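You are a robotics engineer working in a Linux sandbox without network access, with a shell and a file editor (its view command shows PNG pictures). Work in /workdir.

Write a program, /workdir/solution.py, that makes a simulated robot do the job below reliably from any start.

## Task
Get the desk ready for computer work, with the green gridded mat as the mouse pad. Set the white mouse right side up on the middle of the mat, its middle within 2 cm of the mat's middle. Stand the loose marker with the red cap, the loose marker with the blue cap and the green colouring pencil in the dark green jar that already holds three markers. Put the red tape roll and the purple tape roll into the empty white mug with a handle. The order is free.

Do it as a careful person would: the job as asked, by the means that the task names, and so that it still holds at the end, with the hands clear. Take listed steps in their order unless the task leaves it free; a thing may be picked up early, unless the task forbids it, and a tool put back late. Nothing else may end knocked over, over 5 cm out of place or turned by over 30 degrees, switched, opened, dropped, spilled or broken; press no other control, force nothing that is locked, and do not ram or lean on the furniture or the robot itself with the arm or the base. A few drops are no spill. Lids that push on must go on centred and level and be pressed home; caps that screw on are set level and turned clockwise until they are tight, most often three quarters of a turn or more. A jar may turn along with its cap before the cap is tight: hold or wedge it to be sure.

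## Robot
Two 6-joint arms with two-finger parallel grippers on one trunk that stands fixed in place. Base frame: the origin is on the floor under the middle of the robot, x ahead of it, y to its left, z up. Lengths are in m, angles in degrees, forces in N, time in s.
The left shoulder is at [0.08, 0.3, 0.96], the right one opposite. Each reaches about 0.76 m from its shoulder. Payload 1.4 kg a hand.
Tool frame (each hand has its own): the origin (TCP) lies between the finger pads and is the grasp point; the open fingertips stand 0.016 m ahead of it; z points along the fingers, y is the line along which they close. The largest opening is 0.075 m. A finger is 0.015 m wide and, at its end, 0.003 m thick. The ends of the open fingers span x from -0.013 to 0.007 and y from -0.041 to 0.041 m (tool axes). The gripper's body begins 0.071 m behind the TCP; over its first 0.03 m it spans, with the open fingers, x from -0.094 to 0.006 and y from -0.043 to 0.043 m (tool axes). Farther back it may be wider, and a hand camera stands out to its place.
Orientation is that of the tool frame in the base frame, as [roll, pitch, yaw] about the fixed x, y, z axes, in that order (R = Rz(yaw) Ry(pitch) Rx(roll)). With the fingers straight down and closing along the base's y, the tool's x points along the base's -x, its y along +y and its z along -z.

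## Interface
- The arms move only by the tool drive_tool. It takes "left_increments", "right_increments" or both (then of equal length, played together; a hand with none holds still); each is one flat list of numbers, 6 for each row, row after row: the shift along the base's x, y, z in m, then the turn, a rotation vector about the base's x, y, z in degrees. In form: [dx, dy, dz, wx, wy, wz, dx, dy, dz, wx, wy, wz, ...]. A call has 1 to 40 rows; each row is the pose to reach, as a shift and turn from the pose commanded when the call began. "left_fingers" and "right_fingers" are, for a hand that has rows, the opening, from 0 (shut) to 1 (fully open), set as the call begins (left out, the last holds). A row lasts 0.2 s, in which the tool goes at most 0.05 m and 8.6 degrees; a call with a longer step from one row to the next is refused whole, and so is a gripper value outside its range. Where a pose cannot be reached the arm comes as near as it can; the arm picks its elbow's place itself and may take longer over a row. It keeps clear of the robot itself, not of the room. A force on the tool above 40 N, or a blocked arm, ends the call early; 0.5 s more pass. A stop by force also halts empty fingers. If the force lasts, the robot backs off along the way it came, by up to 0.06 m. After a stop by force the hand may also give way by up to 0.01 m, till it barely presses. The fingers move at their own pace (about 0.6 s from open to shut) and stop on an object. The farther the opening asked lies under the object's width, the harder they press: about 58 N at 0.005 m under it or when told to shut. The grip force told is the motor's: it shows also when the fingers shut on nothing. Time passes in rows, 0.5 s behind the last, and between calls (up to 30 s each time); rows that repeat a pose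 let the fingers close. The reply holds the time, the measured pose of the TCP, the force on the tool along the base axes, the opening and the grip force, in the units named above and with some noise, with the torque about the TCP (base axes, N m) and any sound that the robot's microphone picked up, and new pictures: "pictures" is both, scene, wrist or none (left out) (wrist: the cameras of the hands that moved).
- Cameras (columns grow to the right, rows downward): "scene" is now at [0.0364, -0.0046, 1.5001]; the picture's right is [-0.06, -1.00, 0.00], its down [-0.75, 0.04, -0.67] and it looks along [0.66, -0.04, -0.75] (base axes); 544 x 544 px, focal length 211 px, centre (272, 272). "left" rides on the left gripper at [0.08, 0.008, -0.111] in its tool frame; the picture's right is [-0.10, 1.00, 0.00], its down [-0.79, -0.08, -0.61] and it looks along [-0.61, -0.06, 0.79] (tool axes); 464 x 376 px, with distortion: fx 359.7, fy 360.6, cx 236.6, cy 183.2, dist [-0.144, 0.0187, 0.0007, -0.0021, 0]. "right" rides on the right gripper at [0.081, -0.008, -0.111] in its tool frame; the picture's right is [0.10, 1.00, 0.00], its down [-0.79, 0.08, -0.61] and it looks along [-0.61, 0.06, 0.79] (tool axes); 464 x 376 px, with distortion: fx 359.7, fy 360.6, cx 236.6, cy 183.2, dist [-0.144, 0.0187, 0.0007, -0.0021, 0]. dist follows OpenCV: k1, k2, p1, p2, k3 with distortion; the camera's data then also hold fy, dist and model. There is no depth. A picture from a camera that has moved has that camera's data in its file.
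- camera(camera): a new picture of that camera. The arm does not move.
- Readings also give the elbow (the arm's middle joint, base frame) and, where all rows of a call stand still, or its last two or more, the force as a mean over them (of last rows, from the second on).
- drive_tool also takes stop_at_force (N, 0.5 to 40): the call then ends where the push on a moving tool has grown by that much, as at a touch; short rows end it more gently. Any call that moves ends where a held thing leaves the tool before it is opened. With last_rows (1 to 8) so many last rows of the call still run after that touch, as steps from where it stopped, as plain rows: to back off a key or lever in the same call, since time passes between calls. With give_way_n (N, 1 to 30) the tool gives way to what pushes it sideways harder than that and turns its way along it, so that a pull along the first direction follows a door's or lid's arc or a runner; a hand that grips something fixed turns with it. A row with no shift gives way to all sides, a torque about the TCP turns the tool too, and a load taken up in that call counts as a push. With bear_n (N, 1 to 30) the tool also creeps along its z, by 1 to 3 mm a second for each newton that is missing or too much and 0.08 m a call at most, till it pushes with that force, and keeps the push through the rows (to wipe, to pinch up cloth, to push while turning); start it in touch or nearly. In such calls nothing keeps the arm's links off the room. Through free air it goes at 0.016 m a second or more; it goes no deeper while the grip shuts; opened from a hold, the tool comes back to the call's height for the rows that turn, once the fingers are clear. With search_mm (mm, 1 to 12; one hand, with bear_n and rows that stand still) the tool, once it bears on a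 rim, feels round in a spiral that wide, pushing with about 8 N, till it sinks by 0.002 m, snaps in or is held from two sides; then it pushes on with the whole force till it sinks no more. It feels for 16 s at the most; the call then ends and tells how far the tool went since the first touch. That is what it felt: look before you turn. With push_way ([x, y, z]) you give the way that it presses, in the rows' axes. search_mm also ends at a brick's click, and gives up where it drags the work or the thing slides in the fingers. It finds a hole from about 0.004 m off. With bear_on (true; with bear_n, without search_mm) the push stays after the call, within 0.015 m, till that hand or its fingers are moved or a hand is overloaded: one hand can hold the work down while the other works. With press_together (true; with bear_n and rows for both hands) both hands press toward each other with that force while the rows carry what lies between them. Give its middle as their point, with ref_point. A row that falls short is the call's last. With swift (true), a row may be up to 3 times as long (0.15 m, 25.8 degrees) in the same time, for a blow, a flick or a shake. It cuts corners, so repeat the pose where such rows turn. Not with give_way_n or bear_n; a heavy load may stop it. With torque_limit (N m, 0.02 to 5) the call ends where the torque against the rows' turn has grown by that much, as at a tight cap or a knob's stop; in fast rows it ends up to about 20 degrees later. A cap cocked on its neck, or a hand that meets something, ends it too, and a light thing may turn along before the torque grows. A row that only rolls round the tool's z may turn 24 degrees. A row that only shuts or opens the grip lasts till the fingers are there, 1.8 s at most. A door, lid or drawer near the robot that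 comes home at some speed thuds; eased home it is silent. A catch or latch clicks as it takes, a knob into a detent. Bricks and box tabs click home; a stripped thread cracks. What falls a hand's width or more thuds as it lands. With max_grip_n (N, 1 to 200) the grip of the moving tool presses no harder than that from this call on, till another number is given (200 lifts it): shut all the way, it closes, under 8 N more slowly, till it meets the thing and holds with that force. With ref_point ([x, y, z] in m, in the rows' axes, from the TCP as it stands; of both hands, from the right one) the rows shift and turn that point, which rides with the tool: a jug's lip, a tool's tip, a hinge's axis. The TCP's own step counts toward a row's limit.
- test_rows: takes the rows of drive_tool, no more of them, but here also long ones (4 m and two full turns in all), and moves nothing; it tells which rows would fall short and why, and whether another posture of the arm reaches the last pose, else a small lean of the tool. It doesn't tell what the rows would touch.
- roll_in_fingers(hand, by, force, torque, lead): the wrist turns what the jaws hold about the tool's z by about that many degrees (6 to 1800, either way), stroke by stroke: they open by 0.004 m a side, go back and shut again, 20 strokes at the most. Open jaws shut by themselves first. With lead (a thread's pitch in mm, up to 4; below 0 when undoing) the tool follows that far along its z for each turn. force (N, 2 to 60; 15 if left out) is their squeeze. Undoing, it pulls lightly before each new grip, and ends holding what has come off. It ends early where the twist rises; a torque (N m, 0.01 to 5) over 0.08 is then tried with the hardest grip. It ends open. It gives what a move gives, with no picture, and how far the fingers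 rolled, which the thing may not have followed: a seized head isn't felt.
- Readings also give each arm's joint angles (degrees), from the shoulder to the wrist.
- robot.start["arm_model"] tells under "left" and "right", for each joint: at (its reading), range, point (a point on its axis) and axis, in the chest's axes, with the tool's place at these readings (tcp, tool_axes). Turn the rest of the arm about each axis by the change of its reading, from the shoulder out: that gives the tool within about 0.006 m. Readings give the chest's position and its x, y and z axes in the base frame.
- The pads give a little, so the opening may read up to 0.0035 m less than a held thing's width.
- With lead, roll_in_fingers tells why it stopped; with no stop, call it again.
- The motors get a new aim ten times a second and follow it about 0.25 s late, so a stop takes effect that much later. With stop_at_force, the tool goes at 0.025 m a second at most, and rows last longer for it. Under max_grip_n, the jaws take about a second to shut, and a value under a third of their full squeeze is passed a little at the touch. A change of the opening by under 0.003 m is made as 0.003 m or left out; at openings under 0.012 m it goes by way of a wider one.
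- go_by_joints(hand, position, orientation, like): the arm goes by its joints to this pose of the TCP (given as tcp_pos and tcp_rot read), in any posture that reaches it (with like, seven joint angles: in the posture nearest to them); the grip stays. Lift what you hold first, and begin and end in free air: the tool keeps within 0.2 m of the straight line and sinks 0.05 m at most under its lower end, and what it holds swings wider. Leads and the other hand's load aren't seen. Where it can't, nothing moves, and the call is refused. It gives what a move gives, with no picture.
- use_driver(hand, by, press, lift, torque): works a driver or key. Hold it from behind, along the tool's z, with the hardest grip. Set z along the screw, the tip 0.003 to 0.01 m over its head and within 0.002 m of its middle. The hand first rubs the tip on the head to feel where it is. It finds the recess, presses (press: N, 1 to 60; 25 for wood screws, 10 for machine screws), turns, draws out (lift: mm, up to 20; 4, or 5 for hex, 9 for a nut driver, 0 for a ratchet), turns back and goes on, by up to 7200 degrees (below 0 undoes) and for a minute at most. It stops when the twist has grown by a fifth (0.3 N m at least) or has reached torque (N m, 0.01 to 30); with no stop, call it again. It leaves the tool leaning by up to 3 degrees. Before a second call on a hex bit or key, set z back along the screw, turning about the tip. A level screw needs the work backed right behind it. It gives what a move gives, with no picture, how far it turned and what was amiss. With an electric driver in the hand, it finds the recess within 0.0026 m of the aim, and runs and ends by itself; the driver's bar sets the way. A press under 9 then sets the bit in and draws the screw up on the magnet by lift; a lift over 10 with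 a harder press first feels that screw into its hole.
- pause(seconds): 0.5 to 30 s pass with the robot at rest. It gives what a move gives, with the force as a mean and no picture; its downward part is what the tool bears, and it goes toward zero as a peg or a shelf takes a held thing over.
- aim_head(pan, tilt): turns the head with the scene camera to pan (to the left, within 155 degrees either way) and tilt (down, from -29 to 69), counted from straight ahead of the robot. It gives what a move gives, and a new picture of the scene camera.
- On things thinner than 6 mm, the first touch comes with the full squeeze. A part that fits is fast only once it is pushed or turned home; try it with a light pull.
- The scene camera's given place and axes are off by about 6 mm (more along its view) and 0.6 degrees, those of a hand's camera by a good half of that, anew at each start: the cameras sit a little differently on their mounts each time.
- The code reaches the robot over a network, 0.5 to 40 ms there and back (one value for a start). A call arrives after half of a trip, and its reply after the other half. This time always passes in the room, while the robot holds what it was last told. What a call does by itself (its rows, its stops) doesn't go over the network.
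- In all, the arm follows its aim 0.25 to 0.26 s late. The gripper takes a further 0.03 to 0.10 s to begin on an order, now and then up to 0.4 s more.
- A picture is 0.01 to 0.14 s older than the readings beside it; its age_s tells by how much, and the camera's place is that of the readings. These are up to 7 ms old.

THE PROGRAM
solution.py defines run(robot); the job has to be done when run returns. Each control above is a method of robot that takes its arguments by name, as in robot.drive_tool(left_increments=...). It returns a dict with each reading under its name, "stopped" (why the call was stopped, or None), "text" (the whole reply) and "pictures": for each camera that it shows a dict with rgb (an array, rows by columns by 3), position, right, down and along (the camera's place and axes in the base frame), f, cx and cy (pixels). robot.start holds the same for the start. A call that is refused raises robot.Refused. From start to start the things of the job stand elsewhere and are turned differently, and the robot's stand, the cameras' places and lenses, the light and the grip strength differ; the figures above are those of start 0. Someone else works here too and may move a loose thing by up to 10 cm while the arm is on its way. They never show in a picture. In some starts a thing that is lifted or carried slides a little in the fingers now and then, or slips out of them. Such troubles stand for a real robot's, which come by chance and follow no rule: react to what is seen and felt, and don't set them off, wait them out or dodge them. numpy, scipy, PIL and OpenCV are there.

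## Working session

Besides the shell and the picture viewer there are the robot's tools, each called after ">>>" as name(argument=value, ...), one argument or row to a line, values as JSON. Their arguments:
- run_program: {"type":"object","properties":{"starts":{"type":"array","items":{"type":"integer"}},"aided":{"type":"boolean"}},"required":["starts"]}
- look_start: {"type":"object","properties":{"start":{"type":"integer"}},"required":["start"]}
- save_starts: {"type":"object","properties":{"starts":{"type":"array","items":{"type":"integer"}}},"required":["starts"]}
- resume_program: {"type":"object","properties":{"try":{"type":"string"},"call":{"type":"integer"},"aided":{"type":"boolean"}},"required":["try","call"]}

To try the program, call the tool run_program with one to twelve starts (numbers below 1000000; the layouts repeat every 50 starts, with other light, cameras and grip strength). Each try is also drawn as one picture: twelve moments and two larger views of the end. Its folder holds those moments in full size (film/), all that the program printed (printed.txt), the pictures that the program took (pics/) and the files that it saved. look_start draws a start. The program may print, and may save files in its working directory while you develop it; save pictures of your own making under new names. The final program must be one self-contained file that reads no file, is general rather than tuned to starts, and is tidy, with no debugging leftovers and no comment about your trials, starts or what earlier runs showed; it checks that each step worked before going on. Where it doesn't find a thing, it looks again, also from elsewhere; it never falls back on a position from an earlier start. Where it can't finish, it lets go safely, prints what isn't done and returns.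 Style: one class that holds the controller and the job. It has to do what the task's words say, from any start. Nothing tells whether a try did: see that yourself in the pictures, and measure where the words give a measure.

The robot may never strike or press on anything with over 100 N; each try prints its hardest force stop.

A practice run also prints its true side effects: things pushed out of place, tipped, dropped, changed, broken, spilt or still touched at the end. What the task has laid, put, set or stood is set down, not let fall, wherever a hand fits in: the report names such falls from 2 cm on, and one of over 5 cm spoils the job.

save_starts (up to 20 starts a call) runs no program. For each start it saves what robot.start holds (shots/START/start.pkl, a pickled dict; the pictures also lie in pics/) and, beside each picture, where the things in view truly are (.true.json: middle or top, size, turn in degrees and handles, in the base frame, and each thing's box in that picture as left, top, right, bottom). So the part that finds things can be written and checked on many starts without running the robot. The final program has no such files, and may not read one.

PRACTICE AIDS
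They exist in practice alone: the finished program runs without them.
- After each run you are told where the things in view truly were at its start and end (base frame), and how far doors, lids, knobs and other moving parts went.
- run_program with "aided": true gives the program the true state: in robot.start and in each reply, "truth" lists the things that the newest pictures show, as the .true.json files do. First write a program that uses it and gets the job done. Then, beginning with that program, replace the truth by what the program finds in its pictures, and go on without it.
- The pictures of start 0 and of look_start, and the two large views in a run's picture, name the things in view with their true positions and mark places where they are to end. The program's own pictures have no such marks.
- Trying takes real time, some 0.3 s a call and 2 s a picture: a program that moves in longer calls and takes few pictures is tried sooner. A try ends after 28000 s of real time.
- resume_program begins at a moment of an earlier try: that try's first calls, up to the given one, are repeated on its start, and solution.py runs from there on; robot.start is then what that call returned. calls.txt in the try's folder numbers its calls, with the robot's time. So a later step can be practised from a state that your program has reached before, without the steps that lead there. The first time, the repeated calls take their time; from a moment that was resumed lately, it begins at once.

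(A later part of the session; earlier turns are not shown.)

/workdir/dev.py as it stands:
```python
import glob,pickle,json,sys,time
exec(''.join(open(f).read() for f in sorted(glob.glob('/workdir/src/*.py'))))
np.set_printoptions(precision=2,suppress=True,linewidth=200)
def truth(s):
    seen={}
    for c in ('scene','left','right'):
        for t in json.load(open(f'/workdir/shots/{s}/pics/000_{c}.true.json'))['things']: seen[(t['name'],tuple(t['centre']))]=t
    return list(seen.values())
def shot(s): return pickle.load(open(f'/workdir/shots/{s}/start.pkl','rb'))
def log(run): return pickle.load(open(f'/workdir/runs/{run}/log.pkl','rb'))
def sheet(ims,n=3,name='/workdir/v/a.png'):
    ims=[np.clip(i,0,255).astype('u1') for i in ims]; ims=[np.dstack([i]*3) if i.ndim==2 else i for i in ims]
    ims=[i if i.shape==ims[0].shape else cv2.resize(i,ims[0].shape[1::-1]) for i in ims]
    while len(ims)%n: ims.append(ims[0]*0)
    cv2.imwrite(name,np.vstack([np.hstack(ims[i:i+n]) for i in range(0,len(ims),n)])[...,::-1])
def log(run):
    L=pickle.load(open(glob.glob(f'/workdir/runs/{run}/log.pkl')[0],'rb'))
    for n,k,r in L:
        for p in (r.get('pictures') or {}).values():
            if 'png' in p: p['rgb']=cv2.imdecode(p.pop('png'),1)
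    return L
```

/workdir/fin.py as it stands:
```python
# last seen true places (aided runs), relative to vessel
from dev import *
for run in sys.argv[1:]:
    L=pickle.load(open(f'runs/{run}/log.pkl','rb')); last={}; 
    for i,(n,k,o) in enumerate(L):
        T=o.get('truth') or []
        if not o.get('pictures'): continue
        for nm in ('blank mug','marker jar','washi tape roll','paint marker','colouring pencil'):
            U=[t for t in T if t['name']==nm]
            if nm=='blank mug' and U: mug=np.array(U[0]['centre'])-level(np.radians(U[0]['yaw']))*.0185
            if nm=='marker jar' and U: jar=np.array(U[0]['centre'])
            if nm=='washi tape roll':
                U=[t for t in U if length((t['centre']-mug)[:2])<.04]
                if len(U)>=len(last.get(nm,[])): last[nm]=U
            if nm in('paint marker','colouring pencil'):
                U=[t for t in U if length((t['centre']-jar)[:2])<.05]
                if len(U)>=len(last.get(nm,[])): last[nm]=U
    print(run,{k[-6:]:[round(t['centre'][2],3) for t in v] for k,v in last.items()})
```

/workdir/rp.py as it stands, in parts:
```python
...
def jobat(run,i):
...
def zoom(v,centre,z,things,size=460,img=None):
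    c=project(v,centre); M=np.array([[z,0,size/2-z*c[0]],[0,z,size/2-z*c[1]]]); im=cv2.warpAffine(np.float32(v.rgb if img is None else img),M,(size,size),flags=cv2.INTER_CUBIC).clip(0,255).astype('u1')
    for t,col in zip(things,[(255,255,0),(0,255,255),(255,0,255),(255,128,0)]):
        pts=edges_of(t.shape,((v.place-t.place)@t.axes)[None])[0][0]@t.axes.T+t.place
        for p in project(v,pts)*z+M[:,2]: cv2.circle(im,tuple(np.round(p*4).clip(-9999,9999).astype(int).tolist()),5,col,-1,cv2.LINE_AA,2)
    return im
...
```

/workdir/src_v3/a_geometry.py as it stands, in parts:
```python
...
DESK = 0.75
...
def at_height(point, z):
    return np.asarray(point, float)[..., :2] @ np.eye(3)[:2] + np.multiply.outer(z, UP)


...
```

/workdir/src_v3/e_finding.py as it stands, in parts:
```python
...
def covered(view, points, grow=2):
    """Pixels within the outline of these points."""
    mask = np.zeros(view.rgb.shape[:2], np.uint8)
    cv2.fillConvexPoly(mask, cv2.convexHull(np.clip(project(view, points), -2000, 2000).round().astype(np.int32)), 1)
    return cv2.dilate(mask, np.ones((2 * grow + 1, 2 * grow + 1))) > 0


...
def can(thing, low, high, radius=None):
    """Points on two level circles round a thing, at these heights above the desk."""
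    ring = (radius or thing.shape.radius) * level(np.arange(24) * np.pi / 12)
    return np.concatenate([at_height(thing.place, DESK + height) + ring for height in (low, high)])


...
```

>>> run_program(
  starts=[57,58,60,61,64,65,66,67],
  aided=true,
)

```text
start 57: the program ran to its end; ended at 392 s after 214 calls; force stops 0; side effects: none; picture: runs/013_start57/film.png
truly, at the start (base frame, m): wireless mouse middle [0.435, 0.17, 0.766], turned -85.0 degrees; craft mat middle [0.43, -0.01, 0.751], turned 90.0 degrees; paint marker middle [0.342, -0.236, 0.756], turned -83.0 degrees; marker jar middle [0.585, 0.055, 0.8], turned -111.0 degrees; paint marker middle [0.403, -0.248, 0.756], turned -70.0 degrees; colouring pencil middle [0.301, -0.25, 0.753], turned 92.0 degrees; washi tape roll middle [0.37, -0.1, 0.759], turned 90.0 degrees; blank mug middle [0.51, -0.181, 0.797], turned 90.0 degrees; washi tape roll middle [0.567, 0.165, 0.757], turned -36.0 degrees; printer test page key middle [0.335, -0.405, 0.868], slid to -0.0 (shut 0.0, open 0.002); keyboard enter key middle [0.387, 0.29, 0.763], slid to -0.0 (shut 0.0, open 0.002); keyboard p key middle [0.41, 0.336, 0.763], slid to -0.0 (shut 0.0, open 0.002); keyboard delete key middle [0.434, 0.285, 0.763], slid to -0.0 (shut 0.0, open 0.002); keyboard l key middle [0.387, 0.355, 0.763], slid to -0.0 (shut 0.0, open 0.002); keyboard zero key middle [0.434, 0.344, 0.763], slid to -0.0 (shut 0.0, open 0.002); keyboard o key middle [0.41, 0.363, 0.763], slid to -0.0 (shut 0.0, open 0.002)
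truly, at the end (base frame, m): wireless mouse middle [0.43, -0.011, 0.768], turned -90.0 degrees; craft mat middle [0.43, -0.01, 0.751], turned 90.0 degrees; paint marker middle [0.593, 0.069, 0.822], turned -128.0 degrees; marker jar middle [0.585, 0.055, 0.8], turned -111.0 degrees; paint marker middle [0.571, 0.044, 0.824], turned -117.0 degrees; blank mug middle [0.466, -0.226, 0.797], turned 86.0 degrees; washi tape roll middle [0.457, -0.249, 0.778], turned -146.0 degrees; printer copy key middle [0.295, -0.405, 0.868], slid to -0.0 (shut 0.0, open 0.002); printer test page key middle [0.335, -0.405, 0.868], slid to -0.0 (shut 0.0, open 0.002); printer lid middle [0.381, -0.608, 0.875], turned to -0.0 degrees (shut 0.0, open 85.0); printer middle [0.422, -0.575, 0.835], turned -90.0 degrees; keyboard space key middle [0.34, 0.455, 0.763], slid to -0.0 (shut 0.0, open 0.002); keyboard v key middle [0.363, 0.479, 0.763], slid to -0.0 (shut 0.0, open 0.002); keyboard b key middle [0.363, 0.453, 0.763], slid to -0.0 (shut 0.0, open 0.002); keyboard c key middle [0.363, 0.506, 0.763], slid to -0.0 (shut 0.0, open 0.002); keyboard n key middle [0.363, 0.426, 0.763], slid to -0.0 (shut 0.0, open 0.002)
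truly, parts that move: printer test page key slides from 0 (shut) to 2 (open) mm: -0 at the start, -0 to -0 on the way, -0 at the end; keyboard enter key slides from 0 (shut) to 2 (open) mm: -0 at the start, -0 to -0 on the way, -0 at the end; keyboard p key slides from 0 (shut) to 2 (open) mm: -0 at the start, -0 to -0 on the way, -0 at the end; keyboard delete key slides from 0 (shut) to 2 (open) mm: -0 at the start, -0 to -0 on the way, -0 at the end; keyboard l key slides from 0 (shut) to 2 (open) mm: -0 at the start, -0 to -0 on the way, -0 at the end; keyboard zero key slides from 0 (shut) to 2 (open) mm: -0 at the start, -0 to -0 on the way, -0 at the end; keyboard o key slides from 0 (shut) to 2 (open) mm: -0 at the start, -0 to -0 on the way, -0 at the end; printer copy key slides from 0 (shut) to 2 (open) mm: -0 at the start, -0 to -0 on the way, -0 at the end
Trouble: stopped in row 3 (right hand): the held thing left the tool; the commanded pose is now the measured one.
The desk is ready.

start 58: the program ran to its end; ended at 516 s after 270 calls; force stops 0; side effects: none; picture: runs/013_start58/film.png
truly, at the start (base frame, m): wireless mouse middle [0.448, 0.287, 0.766], turned -85.0 degrees; craft mat middle [0.452, 0.12, 0.751], turned -176.0 degrees; paint marker middle [0.363, -0.165, 0.756], turned -101.0 degrees; marker jar middle [0.648, 0.148, 0.8], turned 161.0 degrees; paint marker middle [0.43, -0.13, 0.756], turned 90.0 degrees; colouring pencil middle [0.465, -0.095, 0.753], turned 86.0 degrees; washi tape roll middle [0.545, 0.066, 0.759], turned -176.0 degrees; blank mug middle [0.56, -0.081, 0.797], turned 90.0 degrees; washi tape roll middle [0.648, 0.317, 0.757], turned 64.0 degrees; printer test page key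 middle [0.385, -0.305, 0.868], slid to -0.0 (shut 0.0, open 0.002); printer copy key middle [0.345, -0.305, 0.868], slid to -0.0 (shut 0.0, open 0.002); printer ink door middle [0.32, -0.31, 0.795], turned to 0.0 degrees (shut 0.0, open 70.0); keyboard enter key middle [0.437, 0.39, 0.763], slid to -0.0 (shut 0.0, open 0.002); keyboard delete key middle [0.484, 0.385, 0.763], slid to -0.0 (shut 0.0, open 0.002); keyboard p key middle [0.46, 0.436, 0.763], slid to -0.0 (shut 0.0, open 0.002); keyboard l key middle [0.437, 0.455, 0.763], slid to -0.0 (shut 0.0, open 0.002)
truly, at the end (base frame, m): wireless mouse middle [0.45, 0.123, 0.768], turned -88.0 degrees; craft mat middle [0.452, 0.12, 0.751], turned -176.0 degrees; marker jar middle [0.648, 0.148, 0.8], turned 161.0 degrees; paint marker middle [0.647, 0.148, 0.824], turned 32.0 degrees; colouring pencil middle [0.639, 0.146, 0.833], turned 37.0 degrees; blank mug middle [0.56, -0.081, 0.797], turned 90.0 degrees; washi tape roll middle [0.558, -0.095, 0.778], turned 91.0 degrees; printer lid middle [0.431, -0.508, 0.875], turned to -0.0 degrees (shut 0.0, open 85.0); printer test page key middle [0.385, -0.305, 0.868], slid to -0.0 (shut 0.0, open 0.002); printer middle [0.472, -0.475, 0.835], turned -90.0 degrees; keyboard space key middle [0.39, 0.555, 0.763], slid to -0.0 (shut 0.0, open 0.002); keyboard x key middle [0.413, 0.632, 0.763], slid to -0.0 (shut 0.0, open 0.002); keyboard z key middle [0.413, 0.659, 0.763], slid to -0.0 (shut 0.0, open 0.002); keyboard c key middle [0.413, 0.606, 0.763], slid to -0.0 (shut 0.0, open 0.002); keyboard v key middle [0.413, 0.579, 0.763], slid to -0.0 (shut 0.0, open 0.002); keyboard b key middle [0.413, 0.553, 0.763], slid to -0.0 (shut 0.0, open 0.002)
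truly, parts that move: printer test page key slides from 0 (shut) to 2 (open) mm: -0 at the start, -0 to -0 on the way, -0 at the end; printer copy key slides from 0 (shut) to 2 (open) mm: -0 at the start, -0 to -0 on the way, -0 at the end; printer ink door turns from 0 (shut) to 70 (open) degrees: 0 at the start, 0 to 0 on the way, 0 at the end; keyboard enter key slides from 0 (shut) to 2 (open) mm: -0 at the start, -0 to -0 on the way, -0 at the end; keyboard delete key slides from 0 (shut) to 2 (open) mm: -0 at the start, -0 to -0 on the way, -0 at the end; keyboard p key slides from 0 (shut) to 2 (open) mm: -0 at the start, -0 to -0 on the way, -0 at the end; keyboard l key slides from 0 (shut) to 2 (open) mm: -0 at the start, -0 to -0 on the way, -0 at the end; printer lid turns from 0 (shut) to 85 (open) degrees: -0 at the start, -0 to -0 on the way, -0 at the end
Trouble: the purple tape roll is not where it was seen.
Trouble: stopped in row 5 (right hand): the held thing left the tool; the commanded pose is now the measured one.
The desk is ready.

start 60: the program ran to its end; ended at 467 s after 270 calls; force stops 0; side effects: none; picture: runs/013_start60/film.png
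truly, at the start (base frame, m): wireless mouse middle [0.483, 0.217, 0.766], turned -85.0 degrees; craft mat middle [0.48, 0.04, 0.751], turned 90.0 degrees; paint marker middle [0.361, -0.179, 0.756], turned 85.0 degrees; marker jar middle [0.627, 0.094, 0.8], turned -97.0 degrees; paint marker middle [0.428, -0.184, 0.756], turned -71.0 degrees; colouring pencil middle [0.48, -0.179, 0.753], turned 90.0 degrees; washi tape roll middle [0.42, -0.05, 0.759], turned 90.0 degrees; blank mug middle [0.56, -0.176, 0.797], turned -91.0 degrees; washi tape roll middle [0.593, 0.255, 0.757], turned -41.0 degrees; printer copy key middle [0.345, -0.355, 0.868], slid to -0.0 (shut 0.0, open 0.002); printer test page key middle [0.385, -0.355, 0.868], slid to -0.0 (shut 0.0, open 0.002); printer ink door middle [0.32, -0.36, 0.795], turned to 0.0 degrees (shut 0.0, open 70.0); keyboard enter key middle [0.437, 0.34, 0.763], slid to -0.0 (shut 0.0, open 0.002); keyboard delete key middle [0.484, 0.335, 0.763], slid to -0.0 (shut 0.0, open 0.002); keyboard p key middle [0.46, 0.386, 0.763], slid to -0.0 (shut 0.0, open 0.002); keyboard l key middle [0.437, 0.405, 0.763], slid to -0.0 (shut 0.0, open 0.002)
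truly, at the end (base frame, m): wireless mouse middle [0.477, 0.04, 0.768], turned -88.0 degrees; craft mat middle [0.48, 0.04, 0.751], turned 90.0 degrees; paint marker middle [0.629, 0.101, 0.824], turned 179.0 degrees; marker jar middle [0.627, 0.094, 0.8], turned -97.0 degrees; paint marker middle [0.621, 0.092, 0.824], turned 34.0 degrees; colouring pencil middle [0.605, 0.079, 0.832], turned -144.0 degrees; blank mug middle [0.56, -0.174, 0.797], turned -92.0 degrees; washi tape roll middle [0.558, -0.156, 0.778], turned 34.0 degrees; printer copy key middle [0.345, -0.355, 0.868], slid to -0.0 (shut 0.0, open 0.002); printer test page key middle [0.385, -0.355, 0.868], slid to -0.0 (shut 0.0, open 0.002); printer lid middle [0.431, -0.558, 0.875], turned to -0.0 degrees (shut 0.0, open 85.0); printer ink door middle [0.32, -0.36, 0.795], turned to 0.0 degrees (shut 0.0, open 70.0); printer middle [0.472, -0.525, 0.835], turned -90.0 degrees; keyboard space key middle [0.39, 0.505, 0.763], slid to -0.0 (shut 0.0, open 0.002); keyboard v key middle [0.413, 0.529, 0.763], slid to -0.0 (shut 0.0, open 0.002); keyboard b key middle [0.413, 0.503, 0.763], slid to -0.0 (shut 0.0, open 0.002)
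truly, parts that move: printer copy key slides from 0 (shut) to 2 (open) mm: -0 at the start, -0 to -0 on the way, -0 at the end; printer test page key slides from 0 (shut) to 2 (open) mm: -0 at the start, -0 to -0 on the way, -0 at the end; printer ink door turns from 0 (shut) to 70 (open) degrees: 0 at the start, 0 to 0 on the way, 0 at the end; keyboard enter key slides from 0 (shut) to 2 (open) mm: -0 at the start, -0 to -0 on the way, -0 at the end; keyboard delete key slides from 0 (shut) to 2 (open) mm: -0 at the start, -0 to -0 on the way, -0 at the end; keyboard p key slides from 0 (shut) to 2 (open) mm: -0 at the start, -0 to -0 on the way, -0 at the end; keyboard l key slides from 0 (shut) to 2 (open) mm: -0 at the start, -0 to -0 on the way, -0 at the end; printer lid turns from 0 (shut) to 85 (open) degrees: -0 at the start, -0 to -0 on the way, -0 at the end
Trouble: the red tape roll is not where it was seen.
The desk is ready.

start 61: the program ran to its end; ended at 505 s after 285 calls; force stops 0; side effects: none; picture: runs/013_start61/film.png
truly, at the start (base frame, m): wireless mouse middle [0.451, 0.21, 0.766], turned -85.0 degrees; craft mat middle [0.53, 0.04, 0.751], turned 90.0 degrees; paint marker middle [0.44, -0.195, 0.756], turned -78.0 degrees; marker jar middle [0.7, 0.058, 0.8], turned 158.0 degrees; paint marker middle [0.48, -0.18, 0.756], turned 90.0 degrees; colouring pencil middle [0.53, -0.179, 0.753], turned 90.0 degrees; washi tape roll middle [0.47, -0.05, 0.759], turned 90.0 degrees; blank mug middle [0.61, -0.131, 0.797], turned 90.0 degrees; washi tape roll middle [0.66, 0.245, 0.757], turned -47.0 degrees; printer copy key middle [0.395, -0.355, 0.868], slid to -0.0 (shut 0.0, open 0.002); printer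 ink door middle [0.37, -0.36, 0.795], turned to 0.0 degrees (shut 0.0, open 70.0); printer test page key middle [0.435, -0.355, 0.868], slid to -0.0 (shut 0.0, open 0.002); keyboard enter key middle [0.487, 0.34, 0.763], slid to -0.0 (shut 0.0, open 0.002); keyboard l key middle [0.487, 0.405, 0.763], slid to -0.0 (shut 0.0, open 0.002); keyboard delete key middle [0.534, 0.335, 0.763], slid to -0.0 (shut 0.0, open 0.002); keyboard p key middle [0.51, 0.386, 0.763], slid to -0.0 (shut 0.0, open 0.002)
truly, at the end (base frame, m): wireless mouse middle [0.529, 0.039, 0.768], turned -88.0 degrees; craft mat middle [0.53, 0.04, 0.751], turned 90.0 degrees; paint marker middle [0.712, 0.074, 0.823], turned -124.0 degrees; marker jar middle [0.7, 0.058, 0.8], turned 158.0 degrees; paint marker middle [0.692, 0.051, 0.824], turned -126.0 degrees; blank mug middle [0.611, -0.132, 0.797], turned 90.0 degrees; washi tape roll middle [0.619, -0.145, 0.778], turned -152.0 degrees; printer copy key middle [0.395, -0.355, 0.868], slid to -0.0 (shut 0.0, open 0.002); printer test page key middle [0.435, -0.355, 0.868], slid to -0.0 (shut 0.0, open 0.002); printer lid middle [0.481, -0.558, 0.875], turned to -0.0 degrees (shut 0.0, open 85.0); printer ink door middle [0.37, -0.36, 0.795], turned to 0.0 degrees (shut 0.0, open 70.0); keyboard space key middle [0.44, 0.505, 0.763], slid to -0.0 (shut 0.0, open 0.002); printer middle [0.522, -0.525, 0.835], turned -90.0 degrees; keyboard b key middle [0.463, 0.503, 0.763], slid to -0.0 (shut 0.0, open 0.002); keyboard v key middle [0.463, 0.529, 0.763], slid to -0.0 (shut 0.0, open 0.002); keyboard n key middle [0.463, 0.476, 0.763], slid to -0.0 (shut 0.0, open 0.002)
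truly, parts that move: printer copy key slides from 0 (shut) to 2 (open) mm: -0 at the start, -0 to -0 on the way, -0 at the end; printer ink door turns from 0 (shut) to 70 (open) degrees: 0 at the start, 0 to 0 on the way, 0 at the end; printer test page key slides from 0 (shut) to 2 (open) mm: -0 at the start, -0 to -0 on the way, -0 at the end; keyboard enter key slides from 0 (shut) to 2 (open) mm: -0 at the start, -0 to -0 on the way, -0 at the end; keyboard l key slides from 0 (shut) to 2 (open) mm: -0 at the start, -0 to -0 on the way, -0 at the end; keyboard delete key slides from 0 (shut) to 2 (open) mm: -0 at the start, -0 to -0 on the way, -0 at the end; keyboard p key slides from 0 (shut) to 2 (open) mm: -0 at the start, -0 to -0 on the way, -0 at the end; printer lid turns from 0 (shut) to 85 (open) degrees: -0 at the start, -0 to -0 on the way, -0 at the end
Trouble: stopped in row 3 (right hand): the held thing left the tool; the commanded pose is now the measured one.
The desk is ready.

start 64: the program ran to its end; ended at 425 s after 237 calls; force stops 0; side effects: none; picture: runs/013_start64/film.png
truly, at the start (base frame, m): wireless mouse middle [0.417, 0.25, 0.766], turned -85.0 degrees; craft mat middle [0.48, 0.04, 0.751], turned 90.0 degrees; paint marker middle [0.361, -0.16, 0.756], turned 111.0 degrees; marker jar middle [0.622, 0.094, 0.8], turned -85.0 degrees; paint marker middle [0.43, -0.18, 0.756], turned 90.0 degrees; colouring pencil middle [0.48, -0.179, 0.753], turned 90.0 degrees; washi tape roll middle [0.42, -0.05, 0.759], turned 90.0 degrees; blank mug middle [0.56, -0.131, 0.797], turned 90.0 degrees; washi tape roll middle [0.514, 0.243, 0.757], turned -82.0 degrees; printer copy key middle [0.345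, -0.355, 0.868], slid to -0.0 (shut 0.0, open 0.002); printer test page key middle [0.385, -0.355, 0.868], slid to -0.0 (shut 0.0, open 0.002); printer ink door middle [0.32, -0.36, 0.795], turned to 0.0 degrees (shut 0.0, open 70.0); keyboard enter key middle [0.437, 0.34, 0.763], slid to -0.0 (shut 0.0, open 0.002); keyboard delete key middle [0.484, 0.335, 0.763], slid to -0.0 (shut 0.0, open 0.002); keyboard p key middle [0.46, 0.386, 0.763], slid to -0.0 (shut 0.0, open 0.002); keyboard l key middle [0.437, 0.405, 0.763], slid to -0.0 (shut 0.0, open 0.002)
truly, at the end (base frame, m): wireless mouse middle [0.481, 0.039, 0.768], turned -88.0 degrees; craft mat middle [0.48, 0.04, 0.751], turned 90.0 degrees; paint marker middle [0.628, 0.097, 0.824], turned 35.0 degrees; marker jar middle [0.622, 0.094, 0.8], turned -84.0 degrees; paint marker middle [0.609, 0.084, 0.824], turned -112.0 degrees; colouring pencil middle [0.475, -0.17, 0.753], turned 85.0 degrees; blank mug middle [0.56, -0.132, 0.797], turned 91.0 degrees; printer copy key middle [0.345, -0.355, 0.868], slid to -0.0 (shut 0.0, open 0.002); printer test page key middle [0.385, -0.355, 0.868], slid to -0.0 (shut 0.0, open 0.002); printer lid middle [0.431, -0.558, 0.875], turned to -0.0 degrees (shut 0.0, open 85.0); printer ink door middle [0.32, -0.36, 0.795], turned to 0.0 degrees (shut 0.0, open 70.0); printer middle [0.472, -0.525, 0.835], turned -90.0 degrees; keyboard space key middle [0.39, 0.505, 0.763], slid to -0.0 (shut 0.0, open 0.002); keyboard v key middle [0.413, 0.529, 0.763], slid to -0.0 (shut 0.0, open 0.002); keyboard b key middle [0.413, 0.503, 0.763], slid to -0.0 (shut 0.0, open 0.002); keyboard c key middle [0.413, 0.556, 0.763], slid to -0.0 (shut 0.0, open 0.002)
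truly, parts that move: printer copy key slides from 0 (shut) to 2 (open) mm: -0 at the start, -0 to -0 on the way, -0 at the end; printer test page key slides from 0 (shut) to 2 (open) mm: -0 at the start, -0 to -0 on the way, -0 at the end; printer ink door turns from 0 (shut) to 70 (open) degrees: 0 at the start, 0 to 0 on the way, 0 at the end; keyboard enter key slides from 0 (shut) to 2 (open) mm: -0 at the start, -0 to -0 on the way, -0 at the end; keyboard delete key slides from 0 (shut) to 2 (open) mm: -0 at the start, -0 to -0 on the way, -0 at the end; keyboard p key slides from 0 (shut) to 2 (open) mm: -0 at the start, -0 to -0 on the way, -0 at the end; keyboard l key slides from 0 (shut) to 2 (open) mm: -0 at the start, -0 to -0 on the way, -0 at the end; printer lid turns from 0 (shut) to 85 (open) degrees: -0 at the start, -0 to -0 on the way, -0 at the end
Trouble: the purple tape roll is not where it was seen.
Trouble: stopped in row 3 (right hand): the held thing left the tool; the commanded pose is now the measured one.
The desk is ready.

start 65: the program ran to its end; ended at 493 s after 268 calls; force stops 0; side effects: none; picture: runs/013_start65/film.png
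truly, at the start (base frame, m): wireless mouse middle [0.5, 0.229, 0.766], turned -85.0 degrees; craft mat middle [0.489, 0.046, 0.751], turned 1.0 degrees; paint marker middle [0.418, -0.132, 0.756], turned 99.0 degrees; marker jar middle [0.707, 0.123, 0.8], turned -14.0 degrees; paint marker middle [0.48, -0.216, 0.756], turned 81.0 degrees; colouring pencil middle [0.517, -0.151, 0.753], turned -91.0 degrees; washi tape roll middle [0.398, 0.105, 0.759], turned 1.0 degrees; blank mug middle [0.61, -0.131, 0.797], turned 90.0 degrees; washi tape roll middle [0.662, 0.252, 0.757], turned 34.0 degrees; printer copy key middle [0.395, -0.355, 0.868], slid to -0.0 (shut 0.0, open 0.002); printer ink door middle [0.37, -0.36, 0.795], turned to 0.0 degrees (shut 0.0, open 70.0); keyboard enter key middle [0.487, 0.34, 0.763], slid to -0.0 (shut 0.0, open 0.002); keyboard l key middle [0.487, 0.405, 0.763], slid to -0.0 (shut 0.0, open 0.002); keyboard delete key middle [0.534, 0.335, 0.763], slid to -0.0 (shut 0.0, open 0.002); keyboard k key middle [0.487, 0.431, 0.763], slid to -0.0 (shut 0.0, open 0.002); keyboard o key middle [0.51, 0.413, 0.763], slid to -0.0 (shut 0.0, open 0.002)
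truly, at the end (base frame, m): wireless mouse middle [0.49, 0.045, 0.768], turned -90.0 degrees; craft mat middle [0.489, 0.046, 0.751], turned 1.0 degrees; marker jar middle [0.707, 0.123, 0.8], turned -14.0 degrees; paint marker middle [0.711, 0.13, 0.823], turned 30.0 degrees; blank mug middle [0.61, -0.131, 0.797], turned 91.0 degrees; washi tape roll middle [0.62, -0.147, 0.778], turned -3.0 degrees; printer copy key middle [0.395, -0.355, 0.868], slid to -0.0 (shut 0.0, open 0.002); printer test page key middle [0.435, -0.355, 0.868], slid to -0.0 (shut 0.0, open 0.002); printer ink door middle [0.37, -0.36, 0.795], turned to 0.0 degrees (shut 0.0, open 70.0); printer lid middle [0.481, -0.558, 0.875], turned to -0.0 degrees (shut 0.0, open 85.0); printer middle [0.522, -0.525, 0.835], turned -90.0 degrees; keyboard space key middle [0.44, 0.505, 0.763], slid to -0.0 (shut 0.0, open 0.002); keyboard v key middle [0.463, 0.529, 0.763], slid to -0.0 (shut 0.0, open 0.002); keyboard c key middle [0.463, 0.556, 0.763], slid to -0.0 (shut 0.0, open 0.002); keyboard b key middle [0.463, 0.503, 0.763], slid to -0.0 (shut 0.0, open 0.002); keyboard x key middle [0.463, 0.582, 0.763], slid to -0.0 (shut 0.0, open 0.002)
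truly, parts that move: printer copy key slides from 0 (shut) to 2 (open) mm: -0 at the start, -0 to -0 on the way, -0 at the end; printer ink door turns from 0 (shut) to 70 (open) degrees: 0 at the start, 0 to 0 on the way, 0 at the end; keyboard enter key slides from 0 (shut) to 2 (open) mm: -0 at the start, -0 to -0 on the way, -0 at the end; keyboard l key slides from 0 (shut) to 2 (open) mm: -0 at the start, -0 to -0 on the way, -0 at the end; keyboard delete key slides from 0 (shut) to 2 (open) mm: -0 at the start, -0 to -0 on the way, -0 at the end; keyboard k key slides from 0 (shut) to 2 (open) mm: -0 at the start, -0 to -0 on the way, -0 at the end; keyboard o key slides from 0 (shut) to 2 (open) mm: -0 at the start, -0 to -0 on the way, -0 at the end; printer lid turns from 0 (shut) to 85 (open) degrees: -0 at the start, -0 to -0 on the way, -0 at the end
Trouble: the marker with the red cap is not where it was seen.
The desk is ready.

start 66: the program ran to its end; ended at 479 s after 267 calls; force stops 0; side effects: none; picture: runs/013_start66/film.png
truly, at the start (base frame, m): wireless mouse middle [0.394, 0.224, 0.766], turned -85.0 degrees; craft mat middle [0.444, 0.061, 0.751], turned -174.0 degrees; paint marker middle [0.38, -0.18, 0.756], turned 90.0 degrees; marker jar middle [0.66, 0.107, 0.8], turned 179.0 degrees; paint marker middle [0.419, -0.143, 0.756], turned -82.0 degrees; colouring pencil middle [0.48, -0.179, 0.753], turned 90.0 degrees; washi tape roll middle [0.54, 0.01, 0.759], turned -174.0 degrees; blank mug middle [0.553, -0.157, 0.797], turned -77.0 degrees; washi tape roll middle [0.594, 0.262, 0.757], turned -24.0 degrees; printer copy key middle [0.345, -0.355, 0.868], slid to -0.0 (shut 0.0, open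 0.002); printer test page key middle [0.385, -0.355, 0.868], slid to -0.0 (shut 0.0, open 0.002); printer ink door middle [0.32, -0.36, 0.795], turned to 0.0 degrees (shut 0.0, open 70.0); keyboard enter key middle [0.437, 0.34, 0.763], slid to -0.0 (shut 0.0, open 0.002); keyboard delete key middle [0.484, 0.335, 0.763], slid to -0.0 (shut 0.0, open 0.002); keyboard p key middle [0.46, 0.386, 0.763], slid to -0.0 (shut 0.0, open 0.002); keyboard l key middle [0.437, 0.405, 0.763], slid to -0.0 (shut 0.0, open 0.002)
truly, at the end (base frame, m): wireless mouse middle [0.445, 0.061, 0.768], turned -91.0 degrees; craft mat middle [0.444, 0.061, 0.751], turned -174.0 degrees; marker jar middle [0.66, 0.107, 0.8], turned 179.0 degrees; colouring pencil middle [0.643, 0.096, 0.833], turned -168.0 degrees; blank mug middle [0.553, -0.157, 0.797], turned -78.0 degrees; washi tape roll middle [0.546, -0.139, 0.778], turned 15.0 degrees; printer copy key middle [0.345, -0.355, 0.868], slid to -0.0 (shut 0.0, open 0.002); printer test page key middle [0.385, -0.355, 0.868], slid to -0.0 (shut 0.0, open 0.002); printer lid middle [0.431, -0.558, 0.875], turned to -0.0 degrees (shut 0.0, open 85.0); printer middle [0.472, -0.525, 0.835], turned -90.0 degrees; keyboard space key middle [0.39, 0.505, 0.763], slid to -0.0 (shut 0.0, open 0.002); keyboard c key middle [0.413, 0.556, 0.763], slid to -0.0 (shut 0.0, open 0.002); keyboard x key middle [0.413, 0.582, 0.763], slid to -0.0 (shut 0.0, open 0.002); keyboard v key middle [0.413, 0.529, 0.763], slid to -0.0 (shut 0.0, open 0.002); keyboard z key middle [0.413, 0.609, 0.763], slid to -0.0 (shut 0.0, open 0.002); keyboard b key middle [0.413, 0.503, 0.763], slid to -0.0 (shut 0.0, open 0.002)
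truly, parts that move: printer copy key slides from 0 (shut) to 2 (open) mm: -0 at the start, -0 to -0 on the way, -0 at the end; printer test page key slides from 0 (shut) to 2 (open) mm: -0 at the start, -0 to -0 on the way, -0 at the end; printer ink door turns from 0 (shut) to 70 (open) degrees: 0 at the start, 0 to 0 on the way, 0 at the end; keyboard enter key slides from 0 (shut) to 2 (open) mm: -0 at the start, -0 to -0 on the way, -0 at the end; keyboard delete key slides from 0 (shut) to 2 (open) mm: -0 at the start, -0 to -0 on the way, -0 at the end; keyboard p key slides from 0 (shut) to 2 (open) mm: -0 at the start, -0 to -0 on the way, -0 at the end; keyboard l key slides from 0 (shut) to 2 (open) mm: -0 at the start, -0 to -0 on the way, -0 at the end; printer lid turns from 0 (shut) to 85 (open) degrees: -0 at the start, -0 to -0 on the way, -0 at the end
The desk is ready.

start 67: the program ran to its end; ended at 458 s after 263 calls; force stops 0; side effects: none; picture: runs/013_start67/film.png
truly, at the start (base frame, m): wireless mouse middle [0.407, 0.164, 0.766], turned -85.0 degrees; craft mat middle [0.48, -0.01, 0.751], turned 90.0 degrees; paint marker middle [0.367, -0.251, 0.756], turned -98.0 degrees; marker jar middle [0.627, 0.027, 0.8], turned 170.0 degrees; paint marker middle [0.427, -0.25, 0.756], turned -74.0 degrees; colouring pencil middle [0.48, -0.229, 0.753], turned 90.0 degrees; washi tape roll middle [0.42, -0.1, 0.759], turned 90.0 degrees; blank mug middle [0.56, -0.181, 0.797], turned 90.0 degrees; washi tape roll middle [0.633, 0.217, 0.757], turned -85.0 degrees; printer test page key middle [0.385, -0.405, 0.868], slid to -0.0 (shut 0.0, open 0.002); printer copy key middle [0.345, -0.405, 0.868],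 slid to -0.0 (shut 0.0, open 0.002); keyboard enter key middle [0.437, 0.29, 0.763], slid to -0.0 (shut 0.0, open 0.002); keyboard l key middle [0.437, 0.355, 0.763], slid to -0.0 (shut 0.0, open 0.002); keyboard p key middle [0.46, 0.336, 0.763], slid to -0.0 (shut 0.0, open 0.002); keyboard k key middle [0.437, 0.381, 0.763], slid to -0.0 (shut 0.0, open 0.002); keyboard o key middle [0.46, 0.363, 0.763], slid to -0.0 (shut 0.0, open 0.002)
truly, at the end (base frame, m): wireless mouse middle [0.483, -0.011, 0.768], turned -92.0 degrees; craft mat middle [0.48, -0.01, 0.751], turned 90.0 degrees; paint marker middle [0.645, 0.036, 0.823], turned -145.0 degrees; marker jar middle [0.627, 0.027, 0.8], turned 170.0 degrees; paint marker middle [0.636, 0.029, 0.823], turned -150.0 degrees; colouring pencil middle [0.613, 0.017, 0.833], turned 30.0 degrees; blank mug middle [0.561, -0.182, 0.797], turned 90.0 degrees; printer copy key middle [0.345, -0.405, 0.868], slid to -0.0 (shut 0.0, open 0.002); printer test page key middle [0.385, -0.405, 0.868], slid to -0.0 (shut 0.0, open 0.002); printer ink door middle [0.32, -0.41, 0.795], turned to 0.0 degrees (shut 0.0, open 70.0); printer lid middle [0.431, -0.608, 0.875], turned to -0.0 degrees (shut 0.0, open 85.0); keyboard space key middle [0.39, 0.455, 0.763], slid to -0.0 (shut 0.0, open 0.002); keyboard v key middle [0.413, 0.479, 0.763], slid to -0.0 (shut 0.0, open 0.002); keyboard b key middle [0.413, 0.453, 0.763], slid to -0.0 (shut 0.0, open 0.002); keyboard c key middle [0.413, 0.506, 0.763], slid to -0.0 (shut 0.0, open 0.002); printer middle [0.472, -0.575, 0.835], turned -90.0 degrees
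truly, parts that move: printer test page key slides from 0 (shut) to 2 (open) mm: -0 at the start, -0 to -0 on the way, -0 at the end; printer copy key slides from 0 (shut) to 2 (open) mm: -0 at the start, -0 to -0 on the way, -0 at the end; keyboard enter key slides from 0 (shut) to 2 (open) mm: -0 at the start, -0 to -0 on the way, -0 at the end; keyboard l key slides from 0 (shut) to 2 (open) mm: -0 at the start, -0 to -0 on the way, -0 at the end; keyboard p key slides from 0 (shut) to 2 (open) mm: -0 at the start, -0 to -0 on the way, -0 at the end; keyboard k key slides from 0 (shut) to 2 (open) mm: -0 at the start, -0 to -0 on the way, -0 at the end; keyboard o key slides from 0 (shut) to 2 (open) mm: -0 at the start, -0 to -0 on the way, -0 at the end; printer ink door turns from 0 (shut) to 70 (open) degrees: 0 at the start, 0 to 0 on the way, 0 at the end
Trouble: stopped in row 5 (right hand): the held thing left the tool; the commanded pose is now the measured one.
The desk is ready.
```

```bash
cd /workdir; python3 fin.py 013_start{57,58,60,61,65,66,67}; grep -n "pencil\|TROUBLE" runs/013_start64/dbg.txt | cut -c1-150 | cut -d: -f2-; grep -h "within green" runs/01[123]*/dbg.txt | awk '{printf "%s ",$NF}'
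```

```text
013_start57 {'e roll': [0.763, 0.778], 'marker': [0.822, 0.824, 0.824, 0.823, 0.824], 'pencil': []}
013_start58 {'e roll': [0.763, 0.874], 'marker': [0.824, 0.824, 0.824, 0.824, 0.824], 'pencil': [0.833]}
013_start60 {'e roll': [0.763, 0.778], 'marker': [0.824, 0.824, 0.824, 0.821, 0.823], 'pencil': [0.832]}
013_start61 {'e roll': [0.763, 0.778], 'marker': [0.823, 0.824, 0.824, 0.823, 0.822], 'pencil': [0.833]}
013_start65 {'e roll': [0.763, 0.778], 'marker': [0.823, 0.823, 0.824, 0.823, 0.824], 'pencil': [0.833]}
013_start66 {'e roll': [0.763, 0.778], 'marker': [0.824, 0.824, 0.824, 0.824, 0.824], 'pencil': [0.833]}
013_start67 {'e roll': [0.763, 0.778], 'marker': [0.823, 0.823, 0.824, 0.824, 0.824], 'pencil': [0.833]}
[12]    desk green pencil 1.27 [ 477 -173] 90 err [-3  6  0]
[85] TROUBLE the purple tape roll is not where it was seen ['put_away', 'reach_for', 'measure']
[195]  plan green pencil right cost 0.0 relay None 0s z [ 0.   -0.09 -1.  ]
[197]    near green pencil 0.90 shift [-2 -1  0] 0.8deg err [-4  5  0]
[204] TROUBLE stopped in row 3 (right hand): the held thing left the tool; the commanded pose is now the measured one ['put_away', 'pick', 'slide',
[207]    desk green pencil 0.20 [ 470 -161] 86 err [-5  9  0]
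[209]    within green pencil 3.38
1.72 3.19 5.02 6.16 4.75 3.78 6.34 3.98 5.14 4.49 2.55 6.39 4.15 2.94 4.99 3.12 3.38 3.61 4.33 3.76 
```

```bash
cd /workdir && grep "pencil\|TROUBLE" runs/013_start57/dbg.txt | cut -c1-150; cat > g7.py <<'E'
from rp import *
ims=[]
for run,i,k in (('013_start64',207,209),('013_start57',int(sys.argv[1]),int(sys.argv[2]))):
    j,v,a=jobat(run,i); c=at_height(j.mat+[-.03,-.17,0],DESK)
    ims+=[zoom(v,c,4,[]),zoom(v,c,4,[],img=np.dstack([v.colours['green'],v.logs[...,3]*.3,v.logs[...,3]*.3])*255)]
    j,v,a=jobat(run,k); m=covered(v,can(j.jar,.11,.15,.042),0); im=v.rgb.copy(); im[(v.colours['green']>.7)&m]=(255,0,255); im[m&(cv2.erode(m.astype('u1'),np.ones((3,3)))==0)]=(255,255,0); ims.append(im)
sheet(ims,3)
E
python3 g7.py $(grep -A3 TROUBLE runs/013_start57/dbg.txt | grep "desk green" | head -1 | sed 's/\[\([0-9]*\)\].*/\1/') $(grep "within green" runs/013_start57/dbg.txt | head -1 | sed 's/\[\([0-9]*\)\].*/\1/')
```

```text
[12]    desk green pencil 0.07 [ 303 -313] 89 err [-39 -77  -3]
[55]    desk green pencil 0.06 [ 303 -288] 89 err [-39 -52  -3]
[84]    desk green pencil 0.06 [ 303 -281] 89 err [-39 -45  -3]
[113]    desk green pencil 0.06 [ 303 -284] 89 err [-39 -48  -3]
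[122] TROUBLE stopped in row 3 (right hand): the held thing left the tool; the commanded pose is now the measured one ['put_away', 'pick', 'slide', 't
[125]    desk green pencil 0.06 [ 303 -283] 89 err [  2 -33   0]
[154]    desk green pencil 0.06 [ 303 -280] 89 err [  2 -30   0]
[187]    desk green pencil 0.06 [ 303 -281] 89 err [  2 -31   0]
[189]    within green pencil 4.15Traceback (most recent call last):
  File "/workdir/g7.py", line 3, in <module>
    for run,i,k in (('013_start64',207,209),('013_start57',int(sys.argv[1]),int(sys.argv[2]))):
                                                                                ~~~~~~~~^^^
IndexError: list index out of range
```

View /workdir/v/a.png

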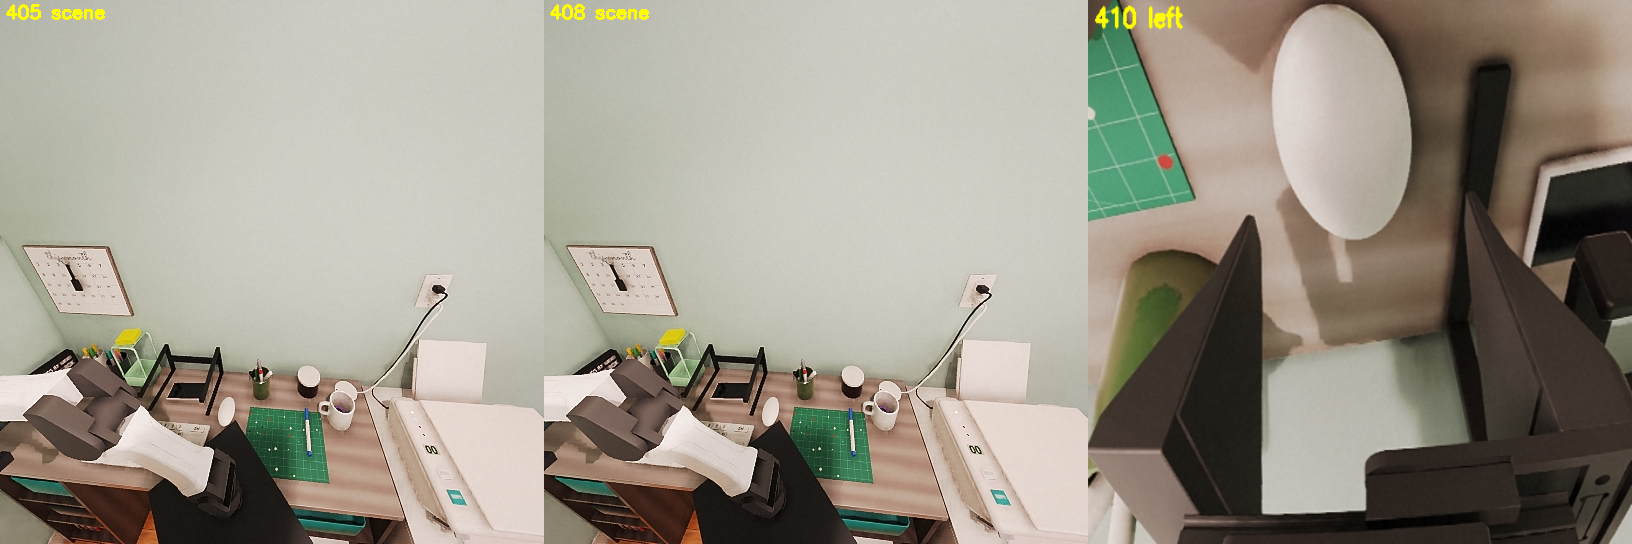

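```bash
cd /workdir; python3 g7.py 187 189
```

```text
(no output)
```

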